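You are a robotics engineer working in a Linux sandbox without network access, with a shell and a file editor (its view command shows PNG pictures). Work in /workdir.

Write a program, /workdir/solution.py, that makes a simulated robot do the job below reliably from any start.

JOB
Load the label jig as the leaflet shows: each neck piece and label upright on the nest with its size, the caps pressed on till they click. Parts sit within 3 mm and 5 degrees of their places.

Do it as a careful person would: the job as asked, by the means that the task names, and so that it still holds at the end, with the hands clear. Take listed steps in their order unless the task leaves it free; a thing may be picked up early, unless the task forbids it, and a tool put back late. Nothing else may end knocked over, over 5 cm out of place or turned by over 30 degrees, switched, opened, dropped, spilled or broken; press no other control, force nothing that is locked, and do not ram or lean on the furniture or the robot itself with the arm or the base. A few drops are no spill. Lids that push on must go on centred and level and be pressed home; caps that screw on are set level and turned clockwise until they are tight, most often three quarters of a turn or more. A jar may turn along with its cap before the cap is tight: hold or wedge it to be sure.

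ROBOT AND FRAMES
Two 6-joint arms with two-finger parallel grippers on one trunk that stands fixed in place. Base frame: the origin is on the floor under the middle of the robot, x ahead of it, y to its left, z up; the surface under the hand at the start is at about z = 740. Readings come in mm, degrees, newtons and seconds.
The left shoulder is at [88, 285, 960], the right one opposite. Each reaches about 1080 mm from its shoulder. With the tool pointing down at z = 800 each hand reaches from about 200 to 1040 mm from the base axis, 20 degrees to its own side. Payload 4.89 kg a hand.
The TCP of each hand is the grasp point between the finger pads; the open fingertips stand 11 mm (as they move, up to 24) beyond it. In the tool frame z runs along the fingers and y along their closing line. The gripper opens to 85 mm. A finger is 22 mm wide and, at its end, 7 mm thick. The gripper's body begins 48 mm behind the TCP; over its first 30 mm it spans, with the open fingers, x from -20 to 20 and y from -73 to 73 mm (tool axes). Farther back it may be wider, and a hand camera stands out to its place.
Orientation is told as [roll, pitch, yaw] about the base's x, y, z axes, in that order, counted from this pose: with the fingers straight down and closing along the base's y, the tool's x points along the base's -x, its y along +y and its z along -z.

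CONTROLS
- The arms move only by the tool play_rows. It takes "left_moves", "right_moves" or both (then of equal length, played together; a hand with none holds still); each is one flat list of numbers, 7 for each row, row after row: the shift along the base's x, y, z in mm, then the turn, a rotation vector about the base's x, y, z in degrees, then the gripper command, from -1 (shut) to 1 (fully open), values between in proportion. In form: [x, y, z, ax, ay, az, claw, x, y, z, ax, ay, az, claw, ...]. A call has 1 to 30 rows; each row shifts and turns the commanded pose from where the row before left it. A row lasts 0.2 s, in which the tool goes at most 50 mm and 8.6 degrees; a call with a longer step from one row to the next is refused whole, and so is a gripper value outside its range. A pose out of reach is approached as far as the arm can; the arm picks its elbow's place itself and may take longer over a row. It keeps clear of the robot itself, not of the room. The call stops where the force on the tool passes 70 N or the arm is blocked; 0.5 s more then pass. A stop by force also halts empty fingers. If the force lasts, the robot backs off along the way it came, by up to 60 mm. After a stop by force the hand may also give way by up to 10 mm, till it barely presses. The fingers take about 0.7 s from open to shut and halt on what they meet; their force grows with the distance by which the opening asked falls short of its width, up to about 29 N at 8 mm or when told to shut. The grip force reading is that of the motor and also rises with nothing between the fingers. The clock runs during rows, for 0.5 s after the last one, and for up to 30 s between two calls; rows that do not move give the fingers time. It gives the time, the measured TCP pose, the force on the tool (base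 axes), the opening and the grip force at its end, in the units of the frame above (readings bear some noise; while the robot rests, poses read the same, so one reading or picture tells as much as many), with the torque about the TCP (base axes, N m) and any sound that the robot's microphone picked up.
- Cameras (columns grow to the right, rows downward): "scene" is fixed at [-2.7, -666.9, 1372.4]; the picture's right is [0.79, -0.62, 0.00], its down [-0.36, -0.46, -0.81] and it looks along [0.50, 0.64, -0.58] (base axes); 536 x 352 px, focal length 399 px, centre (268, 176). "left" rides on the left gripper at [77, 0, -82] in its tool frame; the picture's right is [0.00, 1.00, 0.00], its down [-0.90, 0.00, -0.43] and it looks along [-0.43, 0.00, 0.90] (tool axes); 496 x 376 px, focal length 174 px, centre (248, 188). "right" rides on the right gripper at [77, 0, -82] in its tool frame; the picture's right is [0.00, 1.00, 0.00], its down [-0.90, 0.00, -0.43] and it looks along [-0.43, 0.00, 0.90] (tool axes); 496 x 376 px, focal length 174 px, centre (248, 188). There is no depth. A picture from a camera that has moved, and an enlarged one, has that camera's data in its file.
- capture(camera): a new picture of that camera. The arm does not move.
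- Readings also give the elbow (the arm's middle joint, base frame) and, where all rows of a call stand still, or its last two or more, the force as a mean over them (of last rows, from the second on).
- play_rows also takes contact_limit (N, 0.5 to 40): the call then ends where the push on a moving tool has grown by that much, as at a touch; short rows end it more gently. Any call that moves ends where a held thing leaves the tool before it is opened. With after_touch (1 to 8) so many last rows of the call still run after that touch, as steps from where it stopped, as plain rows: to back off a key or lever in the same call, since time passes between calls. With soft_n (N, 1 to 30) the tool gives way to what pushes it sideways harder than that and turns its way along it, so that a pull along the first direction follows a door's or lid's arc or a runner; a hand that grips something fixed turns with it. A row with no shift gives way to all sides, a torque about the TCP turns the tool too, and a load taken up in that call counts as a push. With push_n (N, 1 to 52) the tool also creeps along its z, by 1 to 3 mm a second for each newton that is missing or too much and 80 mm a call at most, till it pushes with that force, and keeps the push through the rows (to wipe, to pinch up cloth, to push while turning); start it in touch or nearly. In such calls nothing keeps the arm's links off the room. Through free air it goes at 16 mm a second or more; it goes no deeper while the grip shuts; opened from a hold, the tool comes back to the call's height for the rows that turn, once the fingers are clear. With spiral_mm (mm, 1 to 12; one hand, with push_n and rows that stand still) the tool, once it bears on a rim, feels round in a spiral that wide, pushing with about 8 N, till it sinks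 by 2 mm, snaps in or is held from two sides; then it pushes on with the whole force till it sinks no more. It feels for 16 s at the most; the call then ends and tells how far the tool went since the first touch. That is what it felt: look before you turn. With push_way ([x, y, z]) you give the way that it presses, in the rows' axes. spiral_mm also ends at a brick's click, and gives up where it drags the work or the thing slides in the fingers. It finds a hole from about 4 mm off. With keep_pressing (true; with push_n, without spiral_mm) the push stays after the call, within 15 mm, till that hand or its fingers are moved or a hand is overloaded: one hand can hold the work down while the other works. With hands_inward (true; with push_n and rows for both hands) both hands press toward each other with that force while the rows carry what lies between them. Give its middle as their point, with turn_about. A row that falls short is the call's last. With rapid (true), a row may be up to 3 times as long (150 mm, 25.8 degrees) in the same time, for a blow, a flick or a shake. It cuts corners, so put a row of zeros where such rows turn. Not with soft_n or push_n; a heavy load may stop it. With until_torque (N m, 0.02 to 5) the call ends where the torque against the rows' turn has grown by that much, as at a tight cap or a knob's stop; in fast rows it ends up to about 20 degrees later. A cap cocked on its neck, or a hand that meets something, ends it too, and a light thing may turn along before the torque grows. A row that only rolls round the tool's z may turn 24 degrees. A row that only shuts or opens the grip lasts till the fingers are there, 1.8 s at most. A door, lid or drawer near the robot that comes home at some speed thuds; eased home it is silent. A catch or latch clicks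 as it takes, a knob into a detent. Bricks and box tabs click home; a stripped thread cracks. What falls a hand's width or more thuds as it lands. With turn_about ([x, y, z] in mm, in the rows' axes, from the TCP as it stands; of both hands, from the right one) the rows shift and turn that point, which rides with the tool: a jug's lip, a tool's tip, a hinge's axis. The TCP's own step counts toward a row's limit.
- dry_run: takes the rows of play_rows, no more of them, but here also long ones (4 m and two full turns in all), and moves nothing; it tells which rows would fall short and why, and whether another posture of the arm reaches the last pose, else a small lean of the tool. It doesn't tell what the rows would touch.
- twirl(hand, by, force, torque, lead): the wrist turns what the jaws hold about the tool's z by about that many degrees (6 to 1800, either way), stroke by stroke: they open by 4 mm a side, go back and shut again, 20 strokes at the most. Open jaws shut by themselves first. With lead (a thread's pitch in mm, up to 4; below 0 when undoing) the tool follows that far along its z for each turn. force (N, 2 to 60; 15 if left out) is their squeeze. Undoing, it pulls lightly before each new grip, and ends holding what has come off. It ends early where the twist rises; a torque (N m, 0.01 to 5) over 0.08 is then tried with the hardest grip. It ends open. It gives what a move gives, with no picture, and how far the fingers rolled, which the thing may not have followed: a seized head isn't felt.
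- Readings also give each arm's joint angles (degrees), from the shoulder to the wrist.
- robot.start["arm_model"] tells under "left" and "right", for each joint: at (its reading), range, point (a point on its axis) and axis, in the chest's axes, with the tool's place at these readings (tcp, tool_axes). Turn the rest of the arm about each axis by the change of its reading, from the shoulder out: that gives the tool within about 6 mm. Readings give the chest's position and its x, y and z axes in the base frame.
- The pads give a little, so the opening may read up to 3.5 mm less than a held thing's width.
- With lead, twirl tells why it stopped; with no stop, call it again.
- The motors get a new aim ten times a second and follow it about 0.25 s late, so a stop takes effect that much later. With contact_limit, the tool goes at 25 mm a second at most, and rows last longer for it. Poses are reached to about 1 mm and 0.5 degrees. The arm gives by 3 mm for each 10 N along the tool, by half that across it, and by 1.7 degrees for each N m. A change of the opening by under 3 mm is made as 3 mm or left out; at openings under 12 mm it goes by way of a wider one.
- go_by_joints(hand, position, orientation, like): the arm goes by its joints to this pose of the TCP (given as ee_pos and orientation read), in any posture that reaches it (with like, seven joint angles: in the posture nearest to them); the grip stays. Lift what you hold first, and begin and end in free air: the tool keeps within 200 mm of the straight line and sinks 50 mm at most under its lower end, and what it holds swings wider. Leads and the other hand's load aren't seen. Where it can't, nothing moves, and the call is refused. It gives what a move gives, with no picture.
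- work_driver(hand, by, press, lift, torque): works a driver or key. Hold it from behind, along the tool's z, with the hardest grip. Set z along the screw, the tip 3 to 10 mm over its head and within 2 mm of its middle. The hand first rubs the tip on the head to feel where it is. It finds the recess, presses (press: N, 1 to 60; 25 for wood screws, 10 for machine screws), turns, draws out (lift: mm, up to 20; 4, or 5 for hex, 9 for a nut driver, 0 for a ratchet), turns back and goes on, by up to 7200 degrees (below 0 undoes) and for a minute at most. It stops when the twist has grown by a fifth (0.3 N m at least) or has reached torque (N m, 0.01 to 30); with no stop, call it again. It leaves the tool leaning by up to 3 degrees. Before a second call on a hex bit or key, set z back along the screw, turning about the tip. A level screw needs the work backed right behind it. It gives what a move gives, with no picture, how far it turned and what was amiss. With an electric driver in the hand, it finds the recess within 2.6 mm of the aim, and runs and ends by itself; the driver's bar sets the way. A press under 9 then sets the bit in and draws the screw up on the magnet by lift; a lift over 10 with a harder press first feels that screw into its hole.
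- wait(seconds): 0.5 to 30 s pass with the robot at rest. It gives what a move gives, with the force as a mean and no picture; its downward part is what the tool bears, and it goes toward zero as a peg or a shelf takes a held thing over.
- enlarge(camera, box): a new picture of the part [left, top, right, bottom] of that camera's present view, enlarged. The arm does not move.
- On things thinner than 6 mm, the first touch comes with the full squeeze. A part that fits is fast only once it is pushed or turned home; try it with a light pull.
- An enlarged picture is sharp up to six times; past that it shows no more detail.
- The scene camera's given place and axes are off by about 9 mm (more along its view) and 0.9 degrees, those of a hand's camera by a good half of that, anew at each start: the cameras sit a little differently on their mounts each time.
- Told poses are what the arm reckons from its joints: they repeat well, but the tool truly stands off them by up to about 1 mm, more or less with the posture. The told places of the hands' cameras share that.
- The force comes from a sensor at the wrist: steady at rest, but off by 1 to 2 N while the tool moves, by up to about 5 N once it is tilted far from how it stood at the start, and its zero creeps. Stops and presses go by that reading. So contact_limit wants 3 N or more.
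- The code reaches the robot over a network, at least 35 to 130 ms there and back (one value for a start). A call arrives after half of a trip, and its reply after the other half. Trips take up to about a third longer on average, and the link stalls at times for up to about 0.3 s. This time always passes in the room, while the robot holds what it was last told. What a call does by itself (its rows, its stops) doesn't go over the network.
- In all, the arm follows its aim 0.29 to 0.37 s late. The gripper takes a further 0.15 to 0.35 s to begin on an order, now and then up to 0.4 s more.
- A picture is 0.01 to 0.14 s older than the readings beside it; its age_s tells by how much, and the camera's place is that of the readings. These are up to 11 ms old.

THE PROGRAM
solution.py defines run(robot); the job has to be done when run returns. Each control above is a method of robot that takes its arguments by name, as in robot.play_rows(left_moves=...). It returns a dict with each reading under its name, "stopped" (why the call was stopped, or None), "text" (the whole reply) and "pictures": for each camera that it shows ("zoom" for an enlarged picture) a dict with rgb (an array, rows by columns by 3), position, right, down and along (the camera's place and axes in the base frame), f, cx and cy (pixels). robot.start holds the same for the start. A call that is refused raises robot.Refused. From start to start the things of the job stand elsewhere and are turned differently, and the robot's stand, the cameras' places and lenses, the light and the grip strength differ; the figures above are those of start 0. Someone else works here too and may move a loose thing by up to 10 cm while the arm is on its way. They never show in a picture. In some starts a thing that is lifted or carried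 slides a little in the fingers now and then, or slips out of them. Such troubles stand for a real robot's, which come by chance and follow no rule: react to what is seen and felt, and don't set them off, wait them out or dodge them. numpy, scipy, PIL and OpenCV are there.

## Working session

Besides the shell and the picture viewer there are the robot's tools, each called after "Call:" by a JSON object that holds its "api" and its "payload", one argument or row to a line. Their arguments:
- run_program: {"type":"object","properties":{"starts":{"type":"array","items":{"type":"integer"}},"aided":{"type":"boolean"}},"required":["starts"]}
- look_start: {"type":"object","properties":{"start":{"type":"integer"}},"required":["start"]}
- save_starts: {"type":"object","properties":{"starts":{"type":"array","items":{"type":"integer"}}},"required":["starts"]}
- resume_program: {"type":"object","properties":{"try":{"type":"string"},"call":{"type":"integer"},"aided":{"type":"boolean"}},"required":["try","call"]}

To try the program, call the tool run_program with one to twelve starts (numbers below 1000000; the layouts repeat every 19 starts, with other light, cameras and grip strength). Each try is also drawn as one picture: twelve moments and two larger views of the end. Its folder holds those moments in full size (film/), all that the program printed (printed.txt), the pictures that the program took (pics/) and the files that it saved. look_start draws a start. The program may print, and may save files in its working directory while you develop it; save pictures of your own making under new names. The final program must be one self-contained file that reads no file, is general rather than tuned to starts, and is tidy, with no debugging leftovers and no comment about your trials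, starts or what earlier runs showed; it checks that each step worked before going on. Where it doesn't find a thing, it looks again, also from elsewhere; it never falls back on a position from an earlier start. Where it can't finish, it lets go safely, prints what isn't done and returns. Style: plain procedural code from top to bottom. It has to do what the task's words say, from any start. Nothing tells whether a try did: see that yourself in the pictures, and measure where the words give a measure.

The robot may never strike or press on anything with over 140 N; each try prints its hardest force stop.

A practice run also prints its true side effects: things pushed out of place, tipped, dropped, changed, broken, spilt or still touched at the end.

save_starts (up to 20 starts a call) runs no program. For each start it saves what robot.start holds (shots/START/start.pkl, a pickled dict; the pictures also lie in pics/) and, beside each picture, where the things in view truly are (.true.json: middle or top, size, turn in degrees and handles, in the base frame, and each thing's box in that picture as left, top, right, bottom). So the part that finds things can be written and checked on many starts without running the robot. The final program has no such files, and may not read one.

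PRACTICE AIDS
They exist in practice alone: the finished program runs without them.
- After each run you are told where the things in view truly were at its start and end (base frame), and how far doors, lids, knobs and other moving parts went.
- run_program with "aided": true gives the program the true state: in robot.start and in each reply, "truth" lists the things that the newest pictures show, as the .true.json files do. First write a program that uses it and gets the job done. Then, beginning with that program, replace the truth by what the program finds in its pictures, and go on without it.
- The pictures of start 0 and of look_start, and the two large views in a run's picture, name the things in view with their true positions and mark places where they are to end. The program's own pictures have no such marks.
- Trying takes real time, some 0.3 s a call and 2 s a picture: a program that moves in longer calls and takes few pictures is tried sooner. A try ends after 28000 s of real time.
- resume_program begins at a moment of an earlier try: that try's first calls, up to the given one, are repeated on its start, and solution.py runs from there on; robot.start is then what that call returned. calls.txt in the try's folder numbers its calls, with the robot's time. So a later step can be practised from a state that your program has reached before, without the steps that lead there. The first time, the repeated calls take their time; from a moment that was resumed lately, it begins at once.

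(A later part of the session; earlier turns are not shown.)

```bash
cd /workdir && cat src/a_base.py
```

```text
"""Load the label jig: pads, neck pieces, window guides, clamp caps, labels.

Poses are 4 x 4 matrices in the base frame (mm). A hand's frame lies at its TCP, with z from the
fingertips to the wrist and y along the closing line. A part's frame lies in the middle of its
underside, with z up and y across the edges that the fingers pinch.
"""
import itertools
import re

import cv2
import numpy as np
from scipy import ndimage
from scipy.optimize import least_squares
from scipy.spatial.transform import Rotation

SIDE = {"left": 1, "right": -1}
SIZE_HUES = {"S": 47, "M": 218, "L": 3, "XL": 130}

# The jig, in its own frame: origin in the middle of its top, x away from the robot.
TABLE_Z = 740.0
PLATE_HEIGHT = 12.0
STICKERS = [(8, 60), (8, -60), (-82, 60), (-82, -60)]
STICKER_TO_NEST = 44.0
STICKER_TO_WINDOW = 43.0
POST_Y = 124.0
POST_TOP = 22.0

CAMERA_IN_HAND = np.array([-77.0, 0.0, 82.0])
WIDE_BOX = [112, 0, 384, 206]
SAFE_Z = 845.0
STILL = [0.0] * 6

world = {}


class Trouble(Exception):
    """A step that could not be done."""


# ---------------------------------------------------------------- poses

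def pose(x=0.0, y=0.0, z=0.0, yaw=0.0, pitch=0.0, roll=0.0):
    T = np.eye(4)
    T[:3, :3] = Rotation.from_euler("xyz", [roll, pitch, yaw], degrees=True).as_matrix()
    T[:3, 3] = x, y, z
    return T


def inverse(T):
    return np.linalg.inv(T)


def carry(T, points):
    """Points of the frame T, told in the frame that T is told in."""
    return np.asarray(points, float) @ T[:3, :3].T + T[:3, 3]


def yaw_of(T):
    return float(np.degrees(np.arctan2(T[1, 0], T[0, 0])))


def pitch_of(T):
    return float(np.degrees(np.arcsin(np.clip(-T[2, 0], -1, 1))))


def tilt_of(T):
    return float(np.degrees(np.arccos(np.clip(T[2, 2], -1, 1))))


def wrap(angle, period=360):
    return (angle + period / 2) % period - period / 2


def raised(T, by):
    return pose(z=by) @ T


def at_height(T, z):
    return raised(T, z - T[2, 3])


def levelled(T):
    return pose(*T[:3, 3], yaw_of(T))


def apart(A, B):
    """Level distance between two poses."""
    return float(np.hypot(*(A[:2, 3] - B[:2, 3])))


# ---------------------------------------------------------------- moving

def reading(hand, name):
    return world["reply"][hand + "_" + name]


def hand_pose(hand):
    roll, pitch, yaw = reading(hand, "orientation")
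    return pose(*reading(hand, "ee_pos"), yaw, pitch, roll)


def finger_reach(gap):
    """How far the fingertips stand beyond the TCP at this opening."""
    return float(np.interp(gap, [0, 18, 30, 40, 50, 60, 70, 85],
                           [24.2, 24.5, 23.8, 22.7, 21.2, 19.1, 16.4, 11.2]))


def rows_between(A, B, step, turn_step=8):
    """Equal rows from A to B. A long turn about the vertical goes by way of yaw 0."""
    swing = yaw_of(B) - yaw_of(A)
    if abs(swing) > 170:
        middle = pose(*(A[:3, 3] + B[:3, 3]) / 2, yaw_of(A) + swing / 2, (pitch_of(A) + pitch_of(B)) / 2)
        return rows_between(A, middle, step, turn_step) + rows_between(middle, B, step, turn_step)
    shift = B[:3, 3] - A[:3, 3]
    turn = Rotation.from_matrix(B[:3, :3] @ A[:3, :3].T).as_rotvec(degrees=True)
    count = int(max(1, np.ceil(np.linalg.norm(shift) / step), np.ceil(np.linalg.norm(turn) / turn_step)))
    return [[*(shift / count), *(turn / count)]] * count


def rows_through(hand, waypoints, step, turn_step=8):
    starts = [hand_pose(hand), *waypoints]
    return [row for A, B in zip(starts, waypoints) for row in rows_between(A, B, step, turn_step)]


def with_claw(hand, rows):
    claw = np.clip(world["gap"][hand] / 42.5 - 1, -1, 1)
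    return {hand + "_moves": [float(v) for row in rows for v in (*row, claw)]}


def play(hand, rows, **options):
    """Play rows of six numbers at the hand's present opening. Tells why they stopped, if they did."""
    for first in range(0, len(rows), 30):
        reply = world["reply"] = world["robot"].play_rows(**with_claw(hand, rows[first:first + 30]), **options)
        world["clicks"] += bool(re.search(r"heard[^\n]*(snap|click)", reply["text"]))
        if reply["stopped"]:
            return reply["stopped"]
    return None


def move(hand, *waypoints, step=45, **options):
    """Go in straight lines through the waypoints. Tells why it stopped, if it did."""
    return play(hand, rows_through(hand, waypoints, step) + [STILL], **options)


def set_gap(hand, gap):
    world["gap"][hand] = gap
    play(hand, [STILL] * 2)


def rise(hand, by):
    return move(hand, raised(hand_pose(hand), by), step=20)


def lower(hand, goal, beyond=0.0, step=2.5):
    """Go down gently to the goal and beyond it till something is touched. Tells how high over the goal it ended."""
    waypoints = [raised(goal, 5)] if hand_pose(hand)[2, 3] > goal[2, 3] + 7 else []
    move(hand, *waypoints, raised(goal, -beyond), step=step, contact_limit=4)
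    return hand_pose(hand)[2, 3] - goal[2, 3]


def hand_hull(gap):
    """Balls (x, y, z, radius) that stand for the hand at this opening."""
    tip = -finger_reach(gap)
    fingers = [(x, side * (gap / 2 + out), z, 0) for side in (-1, 1) for x in np.linspace(-11, 11, 5)
               for z in np.arange(tip, 20, 6) for out in (0, 7 if z < tip + 9 else 16)]
    body = [(0, y, z, 20) for y in np.linspace(-1, 1, 5) * (gap / 2 + 11) for z in (45, 70)]
    wrist = [(0, 0, z, 50) for z in range(135, 300, 40)]
    return np.array(fingers + body + wrist + [(*CAMERA_IN_HAND, 28), (-45, 0, 100, 28)])


def obstacle(T, x, y, z, doubt=0.0):
    """A box that spans these ranges of the frame T; doubt is how much smaller the thing may be."""
    ranges = np.array([x, y, z], float)
    return inverse(T @ pose(*ranges.mean(1))), np.ptp(ranges, axis=1) / 2, doubt


def clearances(G, hull, obstacles):
    """How far the hand at G stays from each obstacle."""
    result = []
    for into_box, half, _ in obstacles:
        outside = abs(carry(into_box @ G, hull[:, :3])) - half
        distance = np.linalg.norm(np.maximum(outside, 0), axis=1) + np.minimum(outside.max(1), 0)
        result.append((distance - hull[:, 3]).min())
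    return np.array(result)


def fits(G, hull, obstacles):
    return all(clearances(G, hull, obstacles) > [-doubt for _, _, doubt in obstacles])


def short_rows(hand, rows):
    """The numbers of the rows that the arm could not follow."""
    text = world["robot"].dry_run(**with_claw(hand, rows))["text"]
    return [int(n) for n in re.findall(r"\d+", text.split("(")[0])] if "short" in text else []


def route(hand, *goals):
    """Waypoints that lead up to a safe height, across, and down through the goals; None if there is no way."""
    here, hull = hand_pose(hand), hand_hull(world["gap"][hand])
    for height in (SAFE_Z, SAFE_Z + 70):
        up, over = (at_height(T, max(T[2, 3], height)) for T in (here, goals[0]))
        moved, turned = up.copy(), over.copy()
        moved[:3, 3], turned[:3, 3] = over[:3, 3], up[:3, 3]
        for across in ([over], [moved, over], [turned, over]):
            waypoints = [up] * bool(up[2, 3] > here[2, 3] + 1) + across + list(goals)[bool(np.allclose(over, goals[0])):]
            rows = rows_through(hand, waypoints, 200, 40)
            short = short_rows(hand, rows) if len(rows) <= 30 else [0]
            if len(rows) in short:
                return None
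            if not short and all(fits(G, hull, world["furniture"]) for G in poses_along(here, rows)):
                return waypoints
    return None


def poses_along(T, rows):
    for row in rows:
        T = T.copy()
        T[:3, :3] = Rotation.from_rotvec(row[3:], degrees=True).as_matrix() @ T[:3, :3]
        T[:3, 3] += row[:3]
        yield T


def travel(hand, goal, gap=None):
    """Go to the goal by a safe way, and to the opening meanwhile."""
    waypoints = route(hand, goal)
    if not waypoints:
        raise Trouble(f"the {hand} hand does not reach {np.round(goal[:3, 3])}")
    if gap is not None:
        world["gap"][hand] = gap
    stopped = move(hand, *waypoints)
    if stopped or np.linalg.norm(hand_pose(hand)[:3, 3] - goal[:3, 3]) > 6:
        raise Trouble(f"the {hand} hand stopped on its way ({stopped or 'it fell short'})")


def park(hand):
    travel(hand, pose(430, world["room"][1, 3] + SIDE[hand] * 400, 1020))


# ---------------------------------------------------------------- pictures

def mounted(picture, mount):
    """The camera's pose, corrected by its mount's error (mm, then degrees, in camera axes)."""
    T = np.eye(4)
    T[:3, :3] = np.stack([picture["right"], picture["down"], picture["along"]], 1)
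    T[:3, 3] = picture["position"]
    return T @ pose(*mount[:3], mount[5], mount[4], mount[3])


def make_view(picture, camera):
    rgb = np.asarray(picture["rgb"], np.float32) / world["white"][camera]
    view = dict(picture, rgb=rgb, T=mounted(picture, world["mount"][camera]), hand=None)
    if camera in SIDE:
        view.update(hand=hand_pose(camera), gap=reading(camera, "finger_gap"))
    view["free"] = free_pixels(view)
    return view


def project(view, points):
    local = (np.asarray(points, float) - view["T"][:3, 3]) @ view["T"][:3, :3]
    depth = np.maximum(local[..., 2:], 1e-3)
    return local[..., :2] / depth * view["f"] + [view["cx"] - 0.5, view["cy"] - 0.5]


def free_pixels(view):
    """Where the hand's own fingers and body do not hide the scene."""
    free = np.ones(view["rgb"].shape[:2], np.uint8)
    if view["hand"] is not None:
        inner, tip = view["gap"] / 2 - 1, -finger_reach(view["gap"]) - 1.5
        boxes = [((-30, 40), (-75, 75), (45, 60))]
        for s in (-1, 1):
            boxes.append(((-13, 13), (s * inner, s * (inner + 11)), (tip, 20)))
            boxes.append(((-13, 13), (s * inner, s * (inner + 17)), (tip + 9, 20)))
            boxes.append(((-20, 20), (s * max(inner - 6, 0), s * 80), (tip + 36, 50)))
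        for box in boxes:
            corners = project(view, carry(view["hand"], list(itertools.product(*box))))
            cv2.fillConvexPoly(free, cv2.convexHull(np.round(corners).astype(np.int32)), 0)
    return free.astype(np.float32)


def look(hand, box=WIDE_BOX):
    picture = world["robot"].enlarge(camera=hand, box=[float(v) for v in box])["pictures"]["zoom"]
    return make_view(picture, hand)


def look_at(hand, points, margin=12):
    """An enlarged picture of the smallest part of the camera's view that holds the points."""
    whole = world["lens"][hand]
    whole = dict(whole, T=hand_pose(hand) @ whole["in_hand"] @ pose(*world["mount"][hand][:3]))
    height, width = whole["rgb"].shape[:2]
    pixels = project(whole, points)
    low = np.clip(pixels.min(0) - margin, 0, [width, height])
    high = np.clip(pixels.max(0) + margin, 0, [width, height])
    half = np.array([width, height]) / 2 * np.clip(max((high - low) / [width, height]), 1 / 6, 0.98)
    middle = np.clip((low + high) / 2, half, [width, height] - half)
    return look(hand, [*(middle - half), *(middle + half)])


def sample(image, pixels):
    pixels = np.asarray(pixels, np.float32)
    return cv2.remap(image, pixels[..., 0], pixels[..., 1], cv2.INTER_LINEAR)


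def grid(half, grain):
    return np.arange(-round(half / grain), round(half / grain) + 1) * grain


def top_view(view, frame, half_x, half_y, grain):
    """The plane z = 0 of the frame as seen from above: colours, where they are valid, and places."""
    x, y = np.meshgrid(grid(half_x, grain), grid(half_y, grain), indexing="ij")
    places = carry(frame, np.stack([x, y, 0 * x], -1))
    pixels = project(view, places)
    return sample(view["rgb"], pixels), sample(view["free"], pixels) > 0.99, places


def hue_saturation(rgb):
    hsv = cv2.cvtColor(np.asarray(rgb, np.float32), cv2.COLOR_RGB2HSV)
    return hsv[..., 0], hsv[..., 1]


def ramp(value, low, high):
    return np.clip((value - low) / (high - low), 0, 1)


def in_box(x, y, half_x, half_y):
    return (abs(x) <= half_x) & (abs(y) <= half_y)


def search(likeness, frame, grain, pattern, radius, yaws, least, spacing):
    """Scores and poses, best first, where a top view matches a pattern.

    pattern(x, y) gives the area that should be alike and the area that should not.
    """
    x, y = np.meshgrid(grid(radius, grain), grid(radius, grain), indexing="ij")
    best = np.full(likeness.shape, -1.0, np.float32)
    best_yaw = np.zeros(likeness.shape)
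    for yaw in yaws:
        c, s = np.cos(np.radians(yaw)), np.sin(np.radians(yaw))
        alike, unlike = pattern(c * x + s * y, c * y - s * x)
        kernel = (alike / alike.sum() - unlike / unlike.sum()).astype(np.float32)
        score = cv2.filter2D(likeness.astype(np.float32), -1, kernel, borderType=cv2.BORDER_CONSTANT)
        best_yaw[score > best] = yaw
        best = np.maximum(best, score)
    i, j = np.indices(best.shape)
    x, y = (i - (best.shape[0] - 1) / 2) * grain, (j - (best.shape[1] - 1) / 2) * grain
    found = []
    while best.max() > least and len(found) < 16:
        peak = np.unravel_index(best.argmax(), best.shape)
        found.append((float(best[peak]), frame @ pose(x[peak], y[peak], 0, best_yaw[peak])))
        best[np.hypot(x - x[peak], y - y[peak]) < spacing] = -1
    return found


def camera_over(target, distance, yaw=0.0, pitch=0.0, roll=0.0):
    """The hand's pose that has the target in the middle of the wide picture."""
    T = pose(0, 0, 0, yaw, pitch, roll)
    sight = np.array([0.02, 0.0, -1.0])
    T[:3, 3] = np.asarray(target) - T[:3, :3] @ (CAMERA_IN_HAND + distance * sight)
    return T


# ---------------------------------------------------------------- the jig and the cameras' mounts

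def size_of(rgb, least=0.2):
    """The size that the colourful ones among these pixels stand for, or None."""
    hue, saturation = hue_saturation(np.reshape(rgb, (-1, 1, 3)))
    shares = {size: np.mean((abs(wrap(hue - tone)) < 26) & (saturation > least)) for size, tone in SIZE_HUES.items()}
    size = max(shares, key=shares.get)
    return size if shares[size] > 0.25 else None


def plate_pattern(x, y):
    stickers = sum(in_box(x - sx, y - sy, 9, 25) for sx, sy in STICKERS)
    return stickers, in_box(x + 25, y, 68, 115) & ~(stickers > 0)


def spot_plate(view):
    """The jig's rough pose and the size that each nest's sticker names, or None."""
    area = pose(550, 0, TABLE_Z + PLATE_HEIGHT)
    rgb, valid, _ = top_view(view, area, 350, 500, 2.5)
    colourful = ramp(hue_saturation(rgb)[1], 0.2, 0.4) * valid
    for _, plate in search(colourful, area, 2.5, plate_pattern, 150, range(-60, 61, 3), 0.4, 100):
        sizes = [size_of(top_view(view, plate @ pose(*at), 6, 22, 1)[0]) for at in STICKERS]
        if set(sizes) == set(SIZE_HUES):
            return plate, sizes
    return None


def find_plate():
    for x, y in ((480, 230), (600, 230), (380, 230), (520, 450)):
        for hand in SIDE:
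            travel(hand, pose(x, SIDE[hand] * y, 1080), gap=85)
        for camera in ("left", "right", "scene"):
            found = spot_plate(make_view(world["robot"].capture(camera=camera)["pictures"][camera], camera))
            if found:
                return found
    raise Trouble("the jig was not found")


def sticker_middle(view, plate, index, within=28):
    """The middle of a nest's sticker, if the view shows all of it so near to where it should be."""
    grain = 0.3 if within < 50 else 0.6
    rgb, valid, places = top_view(view, plate @ pose(*STICKERS[index]), 9 + within, 25 + within, grain)
    hue, saturation = hue_saturation(rgb)
    tone = SIZE_HUES[world["sizes"][index]]
    inner = ndimage.binary_erosion(np.ones_like(valid))
    labels, count = ndimage.label((abs(wrap(hue - tone)) < 24) & (saturation > 0.3) & valid)
    for label in np.nonzero(np.bincount(labels.ravel())[1:] > 450 / grain ** 2)[0] + 1:
        rows, columns = np.nonzero(labels == label)
        hull = cv2.convexHull(np.stack([columns, rows], 1).astype(np.int32))
        patch = cv2.fillConvexPoly(np.zeros(labels.shape, np.uint8), hull, 1) > 0
        short, long = sorted(np.array(cv2.minAreaRect(hull)[1]) * grain)
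        whole = abs(long / short - 50 / 18) < 0.3 and abs(long - 50) < 10
        if whole and (valid & inner)[ndimage.binary_dilation(patch, iterations=3)].all():
            return places[patch].mean(0)
    return None


def calibrate(hand, plate):
    """Look at the jig from several sides to learn the camera's mount and where this hand finds the jig."""
    travel(hand, camera_over(carry(plate, [-37, 0, 0]), 260, yaw_of(plate), 5))
    views = [look(hand)]
    plate, world["sizes"] = spot_plate(views[0]) or (plate, world["sizes"])
    for aside, distance, *turn in ((0, 185, 90, 15, 0), (0, 185, 0, 28, 0), (110, 200, 0, 0, 0), (0, 170, 0, 0, 0),
                                   (-110, 200, 0, 0, 0), (0, 185, -90, 15, 0), (0, 240, -90, 0, 0),
                                   (0, 200, 0, 10, 18 * SIDE[hand])):
        turn[0] += yaw_of(plate)
        travel(hand, camera_over(carry(plate, [-37, aside, 0]), distance, *turn))
        views.append(look_at(hand, carry(plate, list(itertools.product((-100, 26), (-95, 95), [0])))))
    bare, _, _ = top_view(views[0], plate, 90, 130, 2)
    bare = bare[(bare.max(-1) < 235) & (bare.min(-1) > 60)]
    white = np.median(bare / bare.mean(-1, keepdims=True), 0)
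    world["white"][hand] = white
    views = [dict(view, rgb=view["rgb"] / white) for view in views]
    guess = [0] * 6 + [*plate[:3, 3], yaw_of(plate)]
    for _ in range(2):
        views = [dict(view, T=mounted(view, guess[:6])) for view in views]
        seen = []
        for view, index in itertools.product(views, range(4)):
            middle = sticker_middle(view, pose(*guess[6:]), index)
            if middle is not None:
                seen.append((view, index, project(view, middle)))
        if len(seen) < 14:
            raise Trouble(f"the {hand} camera sees too little of the jig")

        def misfit(v):
            return np.concatenate([
                project(dict(view, T=mounted(view, v[:6])), carry(pose(*v[6:]), [*STICKERS[index], 0])) - pixel
                for view, index, pixel in seen])
        guess = least_squares(misfit, guess, loss="soft_l1", f_scale=0.5).x
    if np.median(abs(misfit(guess))) > 1:
        raise Trouble(f"the {hand} camera's views of the jig do not agree")
    world["mount"][hand] = guess[:6]
    world["plate"][hand] = pose(*guess[6:])


def follow_jig(hand):
    """Make sure that the jig still stands where it did, and find it anew if not. Tells whether the hand moved."""
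    for distance in (None, 260, 380):
        plate = world["plate"][hand]
        known = carry(plate, [(*at, 0) for at in STICKERS])
        if distance:
            travel(hand, camera_over(known.mean(0), distance))
        view = look(hand) if distance else look_at(hand, known, 45)
        middles = [sticker_middle(view, plate, index, 140 if distance else 28) for index in range(4)]
        pairs = np.array([(a, b) for a, b in zip(known, middles) if b is not None])
        if len(pairs) and np.median(np.linalg.norm(pairs[:, 0] - pairs[:, 1], axis=1)) < 2:
            return bool(distance)
        if distance and len(pairs) > 1:
            moved = least_squares(lambda v: (carry(pose(v[0], v[1], 0, v[2]), pairs[:, 0]) - pairs[:, 1]).ravel(), [0] * 3)
            if abs(moved.fun).max() < 1.5:
                shift = pose(*moved.x[:2], 0, moved.x[2])
                world["plate"] = {name: shift @ T for name, T in world["plate"].items()}
                for part in world["parts"]:
                    if part["place"] is not None:
                        part["T"] = shift @ part["T"]
                return True
    raise Trouble("the jig is no longer to be seen")


def learn_room():
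    """Find the jig, mark out what stands round it, and calibrate both hands."""
    room, world["sizes"] = find_plate()
    leaflet = obstacle(room @ pose(150, 0, -PLATE_HEIGHT, pitch=30), (0, 100), (-330, 330), (0, 290), 12)
    bins = [obstacle(room, (-5, 150), (-700, -420), (-12, 65), 12), obstacle(room, (155, 450), (-700, -395), (-12, 130), 12)]
    world.update(room=room, furniture=[leaflet, *bins])
    for hand, other in (("right", "left"), ("left", "right")):
        park(other)
        calibrate(hand, room)


def begin(robot):
    world.clear()
    world.update(robot=robot, reply=robot.start, gap=dict(left=85, right=85), plate={}, lens={},
                 furniture=[], parts=[], held=None, clicks=0)
    world["mount"] = {camera: np.zeros(6) for camera in ("left", "right", "scene")}
    world["white"] = {camera: np.ones(3, np.float32) for camera in ("left", "right", "scene")}
    for hand in SIDE:
        picture = robot.start["pictures"][hand]
        world["lens"][hand] = dict(picture, in_hand=inverse(hand_pose(hand)) @ mounted(picture, np.zeros(6)))
```

```bash
cd /workdir && cat src/b_see.py
```

```text
# ---------------------------------------------------------------- what the parts look like

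PAD_HALF = (54.1, 28.05)
NECK_HALF_WIDTH = {"S": 47.5, "M": 49.0, "L": 50.5, "XL": 52.0, None: 49.75}
LABEL_HALF_LENGTH = {"S": 28.1, "M": 28.4, "L": 28.7, "XL": 29.0, None: 28.55}
CAP_RADIUS, CAP_HEIGHT = 9.0, 17.0

# The boxes that each kind of part fills: half length, half width, height.
BULK = {"pad": [(54, 28, 8)], "neck piece": [(50, 27, 2)], "guide": [(135, 22, 3), (15, 7, 21)],
        "cap": [(8.5, 8.5, 17)], "label": [(29, 14, 1)]}
LOOSE_SLACK = (10, 10, 8, 10, 6, 8)


def redness(rgb):
    return ramp(rgb[..., 0] / (rgb[..., 1] + 3), 1.45, 2.1)


def oliveness(rgb):
    red, green, blue = np.moveaxis(rgb + 1, -1, 0)
    return np.minimum(ramp(green / red, 0.8, 0.97), ramp(green / blue, 1.15, 1.55))


def darkness(rgb, width):
    """How much darker each pixel is than what lies round it, for things narrower than width pixels."""
    value = rgb.max(-1).astype(np.float32)
    around = cv2.morphologyEx(value, cv2.MORPH_CLOSE, np.ones((int(width) | 1,) * 2, np.uint8))
    return 1 - (value + 1) / (around + 1)


def likeness(kind, rgb, grain):
    """How much each pixel, grain mm wide, looks like a part of this kind."""
    if kind == "pad":
        return redness(rgb)
    if kind == "neck piece":
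        return oliveness(rgb)
    if kind == "cap":
        return ramp(darkness(rgb, 45 / grain), 0.25, 0.6)
    return ramp(darkness(rgb, max(3, 5 / grain)), 0.08, 0.5)


def in_neck(x, y, grown):
    inside = np.hypot(x / (50 + grown), (y - 27) / (54 + grown)) <= 1
    return inside & (y <= 20 + grown + 7 * (x / 50) ** 2)


def pad_pattern(x, y):
    return in_box(x, y, 53, 27), in_box(x, y, 62, 36) & ~in_box(x, y, 56, 30)


def neck_pattern(x, y):
    return in_neck(x, y, -1), in_neck(x, y, 8) & ~in_neck(x, y, 2)


def label_pattern(x, y):
    return in_box(x, y, 27, 13), in_box(x, y, 36, 22) & ~in_box(x, y, 31, 17)


def knob_pattern(x, y):
    return in_box(x, y, 15, 6.5), in_box(x, y, 28, 18) & ~in_box(x, y, 22, 12)


def cap_pattern(x, y):
    return np.hypot(x, y) < 8, abs(np.hypot(x, y) - 18) < 2.5


# For each kind: its pattern, the pattern's radius, the turns to try, the height of the pattern over
# the underside, the least score of a find and the least distance between two parts.
SEARCH = {
    "pad": (pad_pattern, 74, range(0, 180, 4), 7, 0.55, 45),
    "neck piece": (neck_pattern, 70, range(0, 360, 5), 1.5, 0.55, 35),
    "guide": (knob_pattern, 34, range(0, 180, 4), 13, 0.72, 30),
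    "cap": (cap_pattern, 22, [0], 9, 0.4, 15),
    "label": (label_pattern, 44, range(0, 180, 5), 0, 0.25, 32),
}


def spot(view, kind, centre, half):
    """Rough poses, best first, of the parts of a kind that lie within half of the centre and as high."""
    pattern, radius, yaws, height, least, spacing = SEARCH[kind]
    frame = pose(*centre[:2], centre[2] + height)
    grain = 1.0 if kind in ("guide", "label") else 1.5
    rgb, valid, _ = top_view(view, frame, half + radius, half + radius, grain)
    if kind == "label":
        contrast = np.interp(np.linalg.norm(view["T"][:3, 3] - centre) / view["f"], [0.4, 1], [0.45, 0.2])
        alike = ramp(darkness(rgb, 5 / grain), contrast / 5, contrast) * valid
    else:
        alike = likeness("cap" if kind == "guide" else kind, rgb, grain) * valid
    found = search(alike, frame, grain, pattern, radius, yaws, least, spacing)
    world['scores']=[a for a,T in found if apart(T, frame) < half * 1.42]
    return [raised(T, -height) for _, T in found if apart(T, frame) < half * 1.42]


def trace(corners, spacing, closed=True):
    """Points along a chain of corners, and the chain's direction at each."""
    corners = np.asarray(corners, float)
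    points, tangents = [], []
    for a, b in zip(corners, np.roll(corners, -1, 0) if closed else corners[1:]):
        length = np.linalg.norm(b - a)
        count = max(1, round(length / spacing))
        points += [a + (b - a) * (i + 0.5) / count for i in range(count)]
        tangents += [(b - a) / length] * count
    return np.array(points), np.array(tangents)


def oblong(x0, x1, half_y, z, spacing):
    """The sides of an oblong, anticlockwise and short of its corners."""
    points, tangents = trace([(x0, -half_y, z), (x1, -half_y, z), (x1, half_y, z), (x0, half_y, z)], spacing)
    keep = np.maximum(half_y - abs(points[:, 1]), np.minimum(points[:, 0] - x0, x1 - points[:, 0])) > 2.5
    return points[keep], tangents[keep]


def outline(kind, size, view, T):
    """The part's outline in this view as points and directions in its own frame."""
    if kind == "label":
        return oblong(2.1 - LABEL_HALF_LENGTH[size], LABEL_HALF_LENGTH[size] - 2.1, 12.15, 0.3, 1.5)
    if kind == "guide":
        windows = oblong(27.85, 92.15, 17.2, 3, 3), oblong(-92.15, -27.85, 17.2, 3, 3)
        return [np.concatenate(both) for both in zip(*windows)]
    if kind == "cap":
        angles = np.radians(np.arange(0, 360, 7.5))
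        body = np.array([(r * np.cos(a), r * np.sin(a), z) for a in angles
                         for r, z in ((CAP_RADIUS, 0), (CAP_RADIUS, 15), (8.4, 16.4), (7, CAP_HEIGHT))])
        hull = cv2.convexHull(project(view, carry(T, body)).astype(np.float32), clockwise=True, returnPoints=False)
        return trace(body[hull.ravel()], 1.2)
    if kind == "pad":
        (points, tangents), height, rounding = oblong(-PAD_HALF[0], PAD_HALF[0], PAD_HALF[1], 0, 3), 8.0, 2.4
    else:
        half = NECK_HALF_WIDTH[size]
        rim = [(-half * np.cos(a), 27 - 54 * np.sin(a), 0) for a in np.linspace(0.04, np.pi - 0.04, 50)]
        hem = [(half * u, 20 + 7 * u * u, 0) for u in np.linspace(0.94, -0.94, 40)]
        points, tangents = (np.concatenate(both) for both in zip(trace(rim, 3, False), trace(hem, 3, False)))
        height, rounding = 1.5, 0.75
    outward = np.cross(tangents, [0, 0, 1])
    sight = carry(inverse(T), view["T"][:3, 3]) - points
    slant = np.arctan2((sight * outward).sum(1), sight[:, 2])
    points[:, 2] = np.where(slant > 0, rounding, height - rounding) - rounding * np.sin(slant)
    return points - outward * (rounding * (1 - np.cos(slant)))[:, None], tangents


def find_edges(view, image, T, points, tangents, reach, line):
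    """Look across the outline, reach mm either way, for its edge or for the middle of its dark line.

    Gives the points that are in sight, the pixel found for each, the direction across, the mm in a
    pixel, and whether anything was found there.
    """
    pixels = project(view, carry(T, points))
    along = project(view, carry(T, points + 0.1 * tangents)) - pixels
    across = along[:, ::-1] * [-1, 1] / (np.linalg.norm(along, axis=1, keepdims=True) + 1e-9)
    scale = (carry(T, points) - view["T"][:3, 3]) @ view["T"][:3, 2] / view["f"]
    offsets = grid(reach / np.median(scale) + 4, 0.5)
    rays = pixels[:, None] + across[:, None] * offsets[None, :, None]
    seen = sample(view["free"], rays).min(1) > 0.99
    if line:
        strength = ndimage.gaussian_filter1d(sample(image, rays), max(1.5, 0.9 / np.median(scale)), axis=1)
    else:
        strength = -8 * ndimage.gaussian_filter1d(sample(image, rays), 2.5, axis=1, order=1)
    rows = np.arange(len(points))
    nearness = 1 - 0.4 * (offsets / offsets[-1]) ** 2
    peak = (strength * nearness)[:, 7:-7].argmax(1) + 7
    near = peak[:, None] + np.arange(-6, 7)
    if line:
        weights = np.maximum(strength[rows[:, None], near] - 0.7 * strength[rows, peak][:, None], 1e-6)
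        shift = (weights * offsets[near]).sum(1) / weights.sum(1)
    else:
        colours = sample(view["rgb"], rays)[rows[:, None], near]
        step = colours[:, :2].mean(1) - colours[:, -2:].mean(1)
        inside = ((colours - colours[:, -2:].mean(1)[:, None]) * step[:, None]).sum(-1) / (
            (step ** 2).sum(-1, keepdims=True) + 1e-6)
        shift = offsets[peak] + (np.clip(inside, 0, 1).sum(1) - 6.5) * 0.5
    found = strength[rows, peak] > 0.25
    return [v[seen] for v in (points, pixels + across * shift[:, None], across, scale, found)]


def fit(views, kind, size, T, slack, reaches=(6, 3, 1.2)):
    """Refine a part's pose from its outline. slack: how far (mm, degrees) x, y, z, yaw, pitch, roll may be off.

    Gives the pose and the share of the outline in sight that the pictures bear out.
    """
    images = [likeness(kind, view["rgb"], np.linalg.norm(T[:3, 3] - view["T"][:3, 3]) / view["f"])
              for view in views]
    first, change = T, np.zeros(6)
    for reach in reaches:
        edges = [find_edges(view, image, T, *outline(kind, size, view, T), reach, kind in ("guide", "label"))
                 for view, image in zip(views, images)]
        found = np.concatenate([edge[4] for edge in edges])
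        if found.sum() < 15:
            return first, 0.0

        def misfit(v):
            return np.concatenate([
                ((project(view, carry(first @ pose(*v), points)) - pixels) * across).sum(1) * scale
                for view, (points, pixels, across, scale, _) in zip(views, edges)])[found]

        def cost(v):
            error = misfit(v) / (reach / 5)
            return np.concatenate([np.sign(error) * np.sqrt(np.log1p(error ** 2)) * 0.5, v / slack])
        change = least_squares(cost, change, x_scale=np.minimum(slack, 1)).x
        T = first @ pose(*change)
    whole = sum(len(outline(kind, size, view, T)[0]) for view in views)
    return T, float((abs(misfit(change)) < 0.5).sum() / max(len(found), 0.6 * whole))


def best_fit(views, kind, size, starts, slack):
    """The best of the fits from these poses; a good one ends the search."""
    best = starts[0], 0.0
    for start in starts:
        T, support = fit(views, kind, size, start, slack)
        if support > best[1] + 0.03:
            best = T, support
        if support > 0.85:
            break
    return best


def marked_size(view, kind, T):
    """The size that the coloured mark on a neck piece or label names, or None."""
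    mark = (pose(-38.5, 10.3, 1.5), 5.5, 5.5) if kind == "neck piece" else (pose(19.6, 0, 0.3), 4.5, 10)
    rgb, valid, _ = top_view(view, T @ mark[0], *mark[1:], 0.4)
    if valid.mean() < 0.4:
        return None
    rgb = rgb[valid]
    if kind == "label":
        return size_of(rgb[rgb.max(-1) >= np.percentile(rgb.max(-1), 25)])
    cloth = np.median(hue_saturation(top_view(view, T @ pose(0, -5, 1.5), 20, 10, 1)[0])[1])
    return size_of(rgb, 1.25 * cloth)


def middle_of(part):
    return carry(part["T"], [0, 0, CAP_HEIGHT / 2 if part["kind"] == "cap" else 0])


def look_at_part(hand, kind, T, around=12):
    x, y, z = np.max(BULK[kind], 0)
    return look_at(hand, carry(T, list(itertools.product((-x - around, x + around), (-y - around, y + around), (0, z)))))


def bore_showing(views, T):
    """How much darker the bore is than its rim in the view that faces the cap's open end best; 0.2 if none does."""
    facing = [-carry(inverse(T), view["T"][:3, 3])[2] / np.linalg.norm(view["T"][:3, 3] - T[:3, 3]) for view in views]
    contrasts = []
    for view in (view for view, cosine in zip(views, facing) if cosine > max(0.2, 0.7 * max(facing))):
        value = top_view(view, T, 7, 7, 0.25)[0].max(-1)
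        radius = np.hypot(*np.meshgrid(grid(7, 0.25), grid(7, 0.25)))
        contrasts.append(1 - np.percentile(value[radius < 3.3], 30) / np.percentile(value[abs(radius - 6) < 1], 30))
    return max(contrasts, default=0.2)


def fit_cap(views, middle):
    """The pose of a cap, whether it stands, lies or is upside down, and how well the views bear it out."""
    guesses = [(pose(*middle), (10, 10, 10, 0.01, 1, 1))]
    guesses += [(pose(*middle, yaw, 90), (10, 10, 10, 0.01, 5, 30)) for yaw in range(0, 180, 30)]
    T, support = max((fit(views, "cap", None, T @ pose(z=-CAP_HEIGHT / 2), slack) for T, slack in guesses),
                     key=lambda result: result[1])
    return max(T, T @ pose(z=CAP_HEIGHT, pitch=180), key=lambda T: bore_showing(views, T)), support


def recognise(view, kind, centre, half):
    """The part of this kind that the view shows within half of the centre, or None."""
    for T in spot(view, kind, centre, half)[:2]:
        size = None
        if kind == "cap":
            T, support = fit_cap([view], raised(T, CAP_HEIGHT / 2)[:3, 3])
        elif kind == "guide":
            T, support = best_fit([view], kind, None, [T @ pose(yaw=yaw) for yaw in (0, -4, 4, -8, 8)], LOOSE_SLACK)
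        elif kind == "pad":
            T, support = fit([view], kind, None, T, LOOSE_SLACK)
        else:
            starts = [T @ pose(*shift) for shift in ((0, 0), (4, 0), (-4, 0), (0, 4), (0, -4))]
            T, _ = best_fit([view], kind, None, starts, (10, 10, 1, 10, 1, 1))
            if kind == "label" and not marked_size(view, kind, T):
                T = T @ pose(yaw=180)
            size = marked_size(view, kind, T)
            T, support = fit([view], kind, size, T, LOOSE_SLACK) if size else (T, 0)
        if support > 0.65 and -10 < T[2, 3] - TABLE_Z < 50:
            return dict(kind=kind, size=size, T=T, place=None, tries=0, blocked=[])
    return None
```

```bash
cd /workdir && cat src/c_work.py
```

```text
# ---------------------------------------------------------------- finding the loose parts

# For each kind, in the leaflet's order: the hand; the height that it mostly lies at, over the jig's top;
# over the part's underside the height of the fingertips, the least height of a finger's corner, and at its
# place the height of what is under the fingers; the grip's y; the openings to come down with, to squeeze
# to, that are read in the hold, and to let go with; how far off it may be in the fingers (see fit).
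KINDS = {
    "pad": dict(hand="left", level=-4, tips=2.5, corner=1.5, floor=0, y=0,
                wide=67, shut=48, held=54.5, loose=64, slack=(8, 0.5, 2, 1, 4, 1)),
    "neck piece": dict(hand="left", level=3, tips=-3, corner=-5.5, floor=0, y=-2.8,
                       wide=62, shut=44, held=48.4, loose=56, slack=(8, 1.5, 1.5, 5, 3, 2)),
    "guide": dict(hand="right", level=3, tips=7, corner=4.5, floor=3, y=0,
                  wide=32, shut=0, held=13.9, loose=28, slack=(8, 0.4, 2, 0.6, 3, 0.6)),
    "cap": dict(hand="right", level=-4, tips=8.5, corner=4, floor=0, y=0,
                wide=29, shut=0, held=17.2, loose=26, slack=(5, 0.4, 2, 0.01, 3, 1)),
    "label": dict(hand="right", level=3, tips=-4.3, corner=-5.8, floor=3, y=0,
                  wide=40, shut=25, held=28.1, loose=34, slack=(8, 0.6, 1.5, 1.5, 3, 2)),
}
SURVEY = [(-130, 300), (30, 300), (-130, 0), (30, 0), (-130, 520), (30, 520), (-130, -250), (30, -250)]
HOVER = 40.0


def places(kind):
    """The places for a kind of part: the size that each takes, if it matters, and its pose in the jig."""
    nests = list(zip(world["sizes"], STICKERS))
    if kind == "pad":
        return [(None, pose(x + STICKER_TO_NEST, y, 0, -90)) for _, (x, y) in nests]
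    if kind == "neck piece":
        return [(size, pose(x + STICKER_TO_NEST, y, 8, -90)) for size, (x, y) in nests]
    if kind == "guide":
        return [(None, pose(x + STICKER_TO_WINDOW, 0, 9.5, -90)) for _, (x, y) in nests if y > 0]
    if kind == "cap":
        return [(None, pose(x + STICKER_TO_WINDOW, np.sign(y) * POST_Y, 12.5)) for _, (x, y) in nests]
    return [(size, pose(x + STICKER_TO_WINDOW, y, 9.5, -90)) for size, (x, y) in nests]


def place_pose(kind, index):
    return world["plate"][KINDS[kind]["hand"]] @ places(kind)[index][1]


def parts_of(kind, placed=None):
    return [part for part in world["parts"]
            if part["kind"] == kind and placed in (None, part["place"] is not None)]


def forget(gone):
    world["parts"] = [part for part in world["parts"] if not any(part is other for other in gone)]


def stand_over(hand, point, distance):
    """Bring the camera over the point, higher or leaning if need be. Tells whether it got there."""
    for more, pitch in ((0, 0), (0, 12), (60, 0), (60, 20), (120, 0)):
        goal = camera_over(point, distance + more, 0, pitch)
        if route(hand, goal):
            travel(hand, goal, gap=85)
            return True
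    return False


def survey(wanted):
    """Look for the loose parts of a kind and for their neighbours, farther afield till a wanted one is found."""
    hand = KINDS[wanted]["hand"]
    kinds = [wanted] + {"pad": ["neck piece"], "cap": ["label"]}.get(wanted, [])
    forget([part for kind in kinds for part in parts_of(kind, placed=False)])

    def is_new(kind, T):
        known = parts_of(kind) + (parts_of("guide") if kind == "cap" else [])
        return len(parts_of(kind)) < len(places(kind)) and all(apart(T, part["T"]) > SEARCH[kind][5] for part in known)
    for number, (x, y) in enumerate(SURVEY):
        centre = carry(world["plate"][hand], [x, SIDE[hand] * y, 0])
        if stand_over(hand, centre, 340):
            view = look(hand)
            for kind in (kind for kind in kinds if len(parts_of(kind)) < len(places(kind))):
                for T in spot(view, kind, centre + [0, 0, KINDS[kind]["level"]], 200)[:8]:
                    part = is_new(kind, T) and recognise(look_at_part(hand, kind, T), kind, T[:3, 3], 12)
                    if part and is_new(kind, part["T"]):
                        world["parts"].append(part)
        if number > 0 and parts_of(wanted, placed=False):
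            return
    raise Trouble(f"no loose {wanted} was found")


def lose(part):
    forget([part])
    raise Trouble(f"a {part['kind']} is not where it was")


def examine_cap(part):
    """Look at a cap from three sides to tell which way up it is."""
    middle, views = middle_of(part), []
    for aside in ((0, -95, 0), (0, 95, 0), (-70, 0, 0)):
        if stand_over("right", middle + aside, 185):
            views.append(look_at_part("right", "cap", pose(*middle - [0, 0, CAP_HEIGHT / 2]), 22))
    found = spot(views[-1], "cap", middle - [0, 0, CAP_HEIGHT / 2], 16) if len(views) > 1 else []
    if not found:
        lose(part)
    T, support = fit_cap(views, raised(found[0], CAP_HEIGHT / 2)[:3, 3])
    if support < 0.6:
        lose(part)
    part["T"] = T


def settle_height(part):
    """Set a level part's height to that of the table, the trays or the rests, if it is seen near one."""
    hand = KINDS[part["kind"]]["hand"]
    levels = world["plate"][hand][2, 3] + np.array([-PLATE_HEIGHT, -4, 0 if part["kind"] == "pad" else 3])
    misses = levels - seat_of(part)[2, 3]
    if abs(misses).min() < 2.5 and tilt_of(seat_of(part)) < 4:
        part["T"] = raised(part["T"], misses[abs(misses).argmin()])


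def look_again(hand, part):
    """Update a part's pose from where the hand is."""
    kind = part["kind"]
    view = look_at_part(hand, kind, part["T"])
    slack = LOOSE_SLACK if kind != "cap" else (6, 6, 1, 0.01, 1, 1) if tilt_of(part["T"]) % 150 < 30 else (1, 6, 6, 0.01, 3, 8)
    T, support = fit([view], kind, part["size"], part["T"], slack)
    if support < 0.6:
        found = kind != "cap" and recognise(look_at_part(hand, kind, part["T"], 45), kind, part["T"][:3, 3], 30)
        if not found or found["size"] != part["size"]:
            lose(part)
        T = found["T"]
    part["T"] = T


# ---------------------------------------------------------------- taking and putting

def seat_of(part):
    """The frame that grips are told in: the part's own, but level under a cap, with x along a lying one."""
    T = part["T"]
    if part["kind"] != "cap":
        return T if tilt_of(T) > 4 else levelled(T)
    yaw = np.degrees(np.arctan2(T[1, 2], T[0, 2])) if is_lying(part) else 0
    return pose(*middle_of(part) - [0, 0, CAP_HEIGHT / 2], yaw)


def is_lying(cap):
    return abs(cap["T"][2, 2]) < 0.7


def grip_at(kind, turn, pitch, along=0.0, **other):
    """The hand's pose in a part's seat."""
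    grip = dict(KINDS[kind], **other)
    lean = np.sin(np.radians(pitch))
    tips = max(grip["tips"], grip["corner"] + 11 * abs(lean))
    return pose(0, grip["y"], tips, turn) @ pose(along - 4 * lean, pitch=pitch) @ pose(z=finger_reach(grip["held"]))


def grips_for(part):
    """Costs and poses of the ways to grip a part."""
    kind = part["kind"]
    if kind != "cap":
        return [(pitch, grip_at(kind, turn, pitch)) for turn in (0, 180) for pitch in (0, 10, 20, 30, 45, 57)]
    ways = [(turn, {}) for turn in range(-150, 151, 15)]
    if is_lying(part):
        ways = [(turn, {} if turn % 180 else dict(tips=3.5, corner=2)) for turn in (-90, 90, 0, 180)]
    return [(pitch + 2 * abs(along), grip_at(kind, turn, pitch, along, **other))
            for turn, other in ways for pitch in (0, 10, 20, 30, 45) for along in (0, -5, 5)]


def surroundings(part, T):
    """What the hand has to keep clear of while it has this part at T."""
    plate = world["plate"][KINDS[part["kind"]]["hand"]]
    found = list(world["furniture"])
    found += [obstacle(plate @ post, (-5, 5), (-5, 5), (-12, POST_TOP - 12.5)) for _, post in places("cap")]
    if T[2, 3] < plate[2, 3] - 2:
        found.append(obstacle(plate, (-95, 95), (-140, 140), (-PLATE_HEIGHT, 0)))
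    if T[2, 3] < plate[2, 3] - 9:
        found += [obstacle(world["room"], (-200, 130), sorted((side * 158, side * 432)), (-30, -4), 12) for side in (-1, 1)]
    for other in world["parts"]:
        if other is not part and other["T"][2, 3] + np.max(BULK[other["kind"]], 0)[2] > T[2, 3] - 5 * (T[2, 3] < 758):
            found += [obstacle(other["T"], (-x, x), (-y, y), (0, z), 3 * (other["place"] is not None))
                      for x, y, z in BULK[other["kind"]]]
    return found


def choose(hand, options, gap, obstacles):
    """The number of the cheapest (cost, pose) option that keeps clear and that the arm can come down to."""
    hull, ranked = hand_hull(gap), []
    for number, (cost, G) in enumerate(options):
        if abs(yaw_of(G)) < 160 and fits(G, hull, obstacles):
            crowding = np.maximum(7 - clearances(G, hull, obstacles), 0).sum()
            turning = abs(yaw_of(G)) / 20 + abs(yaw_of(G) - yaw_of(hand_pose(hand))) / 60
            ranked.append((cost + 3 * crowding + turning, number))
    for _, number in sorted(ranked):
        if route(hand, raised(options[number][1], HOVER), options[number][1]):
            return number
    raise Trouble(f"the {hand} hand finds no way to {np.round(options[0][1][:3, 3])}")


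def holds(kind):
    grip = KINDS[kind]
    return max(grip["shut"] + 1.5, grip["held"] - 3.5) < reading(grip["hand"], "finger_gap") < grip["held"] + 3.5


def check_hold(part):
    if not holds(part["kind"]):
        forget([part])
        raise Trouble(f"the {part['kind']} is not in the fingers")


def take(part, grips):
    """Come over a part, look once more, grip it and lift it."""
    kind = part["kind"]
    grip, hand = KINDS[kind], KINDS[kind]["hand"]
    seat = seat_of(part)
    options = [(cost + sum(40 * (np.abs(seat @ G - bad)[:3, :3].max() < 0.4) for bad in part["blocked"]), seat @ G)
               for cost, G in grips]
    in_seat = grips[choose(hand, options, grip["wide"], surroundings(part, seat))][1]
    travel(hand, raised(seat @ in_seat, HOVER), gap=grip["wide"])
    look_again(hand, part)
    settle_height(part)
    goal = seat_of(part) @ in_seat
    if apart(seat, seat_of(part)) > 10 or abs(wrap(yaw_of(seat) - yaw_of(seat_of(part)))) > 10:
        raise Trouble(f"the {kind} has been moved")
    if lower(hand, goal, step=4) > 2:
        part["blocked"].append(goal)
        raise Trouble(f"the fingers met something beside the {kind}")
    set_gap(hand, grip["shut"])
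    if kind == "cap" and tilt_of(part["T"]) < 30:
        part["T"] = pose(*part["T"][:3, 3], yaw_of(goal))
    part.update(in_hand=inverse(hand_pose(hand)) @ part["T"], home=part["T"])
    world["held"] = part
    check_hold(part)
    rise(hand, HOVER)
    check_hold(part)


def release(part):
    """Open the fingers and rise."""
    grip = KINDS[part["kind"]]
    part["T"] = hand_pose(grip["hand"]) @ part["in_hand"]
    set_gap(grip["hand"], grip["loose"])
    world["held"] = None
    rise(grip["hand"], HOVER)


def measure_in_hand(part):
    """See how the part sits in the fingers."""
    kind = part["kind"]
    hand = KINDS[kind]["hand"]
    check_hold(part)
    expected = hand_pose(hand) @ part["in_hand"]
    view = look_at_part(hand, kind, expected)
    T, support = fit([view], kind, part["size"], expected, KINDS[kind]["slack"])
    if support < 0.75:
        slack = np.multiply(KINDS[kind]["slack"], (2, 2, 3, 2, 5, 2))
        starts = [expected @ pose(x, pitch=pitch) for x in (0, -8, 8) for pitch in (0, -12, 12)]
        other = best_fit([view], kind, part["size"], starts, slack)
        T, support = other if other[1] > support + 0.1 else (T, support)
    if support < 0.45:
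        raise Trouble(f"the {kind} is not seen clearly in the fingers")
    part["in_hand"] = inverse(hand_pose(hand)) @ T


def touching_pose(part, T):
    """The hand's pose that has the part at T, raised to where the fingers rest on what is under them."""
    grip = KINDS[part["kind"]]
    G = T @ inverse(part["in_hand"])
    lowest = carry(G, hand_hull(grip["held"])[:, :3])[:, 2].min()
    return raised(G, max(0, T[2, 3] + grip["floor"] - lowest))


def put(part, index):
    """Carry the held part over its place, see how it is held, and lower it till it touches down."""
    kind = part["kind"]
    grip, hand = KINDS[kind], KINDS[kind]["hand"]
    turns = {"pad": (0, 180), "guide": (0, 180), "cap": range(0, 360, 30)}.get(kind, (0,))
    options = [(0, touching_pose(part, place_pose(kind, index) @ pose(yaw=turn))) for turn in turns]
    turn = pose(yaw=turns[choose(hand, options, grip["loose"], surroundings(part, place_pose(kind, index)))])
    travel(hand, raised(touching_pose(part, place_pose(kind, index) @ turn), 30))
    if follow_jig(hand):
        travel(hand, raised(touching_pose(part, place_pose(kind, index) @ turn), 30))
    for x, y in ((0, 0), (0, 0), (0.9, 0), (-0.9, 0), (0, 0.9), (0, -0.9)):
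        if (x, y) == (0, 0):
            measure_in_hand(part)
        goal = touching_pose(part, pose(x, y) @ place_pose(kind, index) @ turn)
        height = lower(hand, goal, beyond=3)
        check_hold(part)
        if height < {"pad": 1.8, "cap": 4.5}.get(kind, 3):
            release(part)
            return
        move(hand, raised(goal, 16), step=10)
    raise Trouble(f"the {kind} does not go down into its place")


def let_go(hand):
    """Put what the hand holds back where it came from, or else down where it is, and rise clear."""
    part = world["held"]
    if part is not None and holds(part["kind"]):
        goal = part["home"] @ inverse(part["in_hand"])
        try:
            travel(hand, raised(goal, HOVER))
            lower(hand, goal, beyond=0.5)
        except Trouble:
            lower(hand, at_height(hand_pose(hand), TABLE_Z + 15), step=4)
        if holds(part["kind"]):
            return release(part)
    if part is not None:
        forget([part])
        set_gap(hand, max(KINDS[part["kind"]]["loose"], reading(hand, "finger_gap") + 6))
    world["held"] = None
    rise(hand, max(10, SAFE_Z - hand_pose(hand)[2, 3]))


# ---------------------------------------------------------------- the caps

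TURN_FROM, TURN_TO = 57, -33


def turning_grip(turn, pitch):
    return grip_at("cap", turn, pitch, tips=0, corner=1.3)


def set_down(cap, grips):
    """Set the held cap down, by one of these grips, where the guides lay and where it can be turned over."""
    seats = [world["room"] @ pose(x, y, -4, yaw)
             for x in (-40, -80, 0) for y in (-345, -375) for yaw in range(-90, 91, 30)]
    obstacles = surroundings(cap, seats[0])
    free = [seat for seat in seats if all(apart(seat, other["T"]) > 55 for other in world["parts"] if other is not cap)
            and clearances(seat @ turning_grip(0, TURN_FROM), hand_hull(30), obstacles).min() > 8]
    while free:
        number = choose("right", [(0, seat @ grip) for seat in free for grip in grips], 28, obstacles)
        seat = free.pop(number // len(grips))
        if route("right", raised(seat @ turning_grip(0, TURN_FROM), HOVER), seat @ turning_grip(0, TURN_FROM)):
            goal = seat @ grips[number % len(grips)]
            travel("right", raised(goal, HOVER))
            check_hold(cap)
            lower("right", goal, beyond=12)
            release(cap)
            cap["on_bench"] = True
            return
    raise Trouble("there is no room to turn the cap over")


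def right_cap(cap):
    """Bring a cap that lies or is upside down a step nearer to standing: into the open, then a quarter turn a time."""
    turns = (0,) if is_lying(cap) else range(-120, 121, 30)
    if cap.pop("on_bench", False):
        take(cap, [(0, turning_grip(turn, TURN_FROM)) for turn in turns])
        set_down(cap, [turning_grip(0, TURN_TO)])
    else:
        take(cap, grips_for(cap))
        in_seat = inverse(seat_of(cap)) @ cap["T"] @ inverse(cap["in_hand"])
        set_down(cap, [pose(yaw=turn) @ in_seat for turn in turns])


def press_cap(cap, index, clicks):
    """Press the cap home with the shut fingertips, harder and harder till it clicks."""
    top = raised(place_pose("cap", index), CAP_HEIGHT + finger_reach(0))
    for force in (15, 28, 40, 51):
        if world["clicks"] > clicks:
            break
        if force == 15:
            travel("right", raised(top, 15), gap=0)
            set_gap("right", 0)
            if abs(lower("right", top, beyond=2) - 1.5) > 3.5:
                break
        play("right", [STILL] * 6, push_n=force)
    if hand_pose("right")[2, 3] < top[2, 3] + 20:
        move("right", raised(top, HOVER), step=20)
    if world["clicks"] == clicks:
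        raise Trouble("the cap did not click")


# ---------------------------------------------------------------- the job

def off_place(part, index):
    """How far a part is from a place: level distance, height and turn."""
    kind = part["kind"]
    error = inverse(place_pose(kind, index)) @ part["T"]
    turn = 0 if kind == "cap" else wrap(yaw_of(error), 180 if kind in ("pad", "guide") else 360)
    return np.hypot(*error[:2, 3]), abs(error[2, 3]), max(abs(turn), tilt_of(error))


def confirm(part, index):
    """Look whether the part sits at its place, and note that it does."""
    kind = part["kind"]
    hand, place = KINDS[kind]["hand"], place_pose(kind, index)
    part["place"] = None
    slack = (3, 3, 1, 0.01, 1, 1) if kind == "cap" else (6, 6, 1, 6, 1.5, 1.5)
    part["T"], support = fit([look_at_part(hand, kind, place)], kind, part["size"], place, slack)
    if support < 0.5:
        lose(part)
    if any(np.greater(off_place(part, index), (2.2, 2.5, 3.5))):
        raise Trouble(f"the {kind} does not sit true")
    part["place"] = index


def load_one(kind):
    """Bring one loose part to its place, or a cap a step nearer to standing."""
    if not parts_of(kind, placed=False):
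        survey(kind)
    plate = world["plate"][KINDS[kind]["hand"]]
    part = min(parts_of(kind, placed=False),
               key=lambda part: (part["tries"], not part.get("on_bench"), apart(part["T"], plate)))
    part["tries"] += 1
    filled = [other["place"] for other in parts_of(kind, placed=True)]
    empty = [index for index, (size, _) in enumerate(places(kind)) if index not in filled and size == part["size"]]
    if not empty:
        lose(part)
    index = min(empty, key=lambda index: apart(place_pose(kind, index), part["T"]) > 40)
    if kind == "cap":
        examine_cap(part)
        if tilt_of(part["T"]) > 45:
            right_cap(part)
            part["tries"] -= 1
            return
    take(part, grips_for(part))
    clicks = world["clicks"]
    put(part, index)
    if kind == "cap":
        press_cap(part, index, clicks)
    confirm(part, index)


def load_all(kind):
    """Load all parts of a kind, trying again after each trouble."""
    hand, troubles = KINDS[kind]["hand"], []
    for _ in range(30):
        try:
            if len(parts_of(kind, placed=True)) == len(places(kind)):
                stand_over(hand, carry(world["plate"][hand], [0, 0, 0]), 230)
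                for part in parts_of(kind, placed=True):
                    confirm(part, part["place"])
                return
            load_one(kind)
        except Trouble as trouble:
            print(f"Trying again: {trouble}.")
            let_go(hand)
            troubles.append(str(trouble))
            if len(troubles) > 9 or troubles.count(f"no loose {kind} was found") > 1:
                break
    raise Trouble(f"not every {kind} could be loaded")


def run(robot):
    begin(robot)
    try:
        learn_room()
        for kind in KINDS:
            if kind == "guide":
                park("left")
            load_all(kind)
        print("The jig is loaded.")
    except (Trouble, robot.Refused) as trouble:
        print(f"Stopped: {trouble}.")
    park("right")
```

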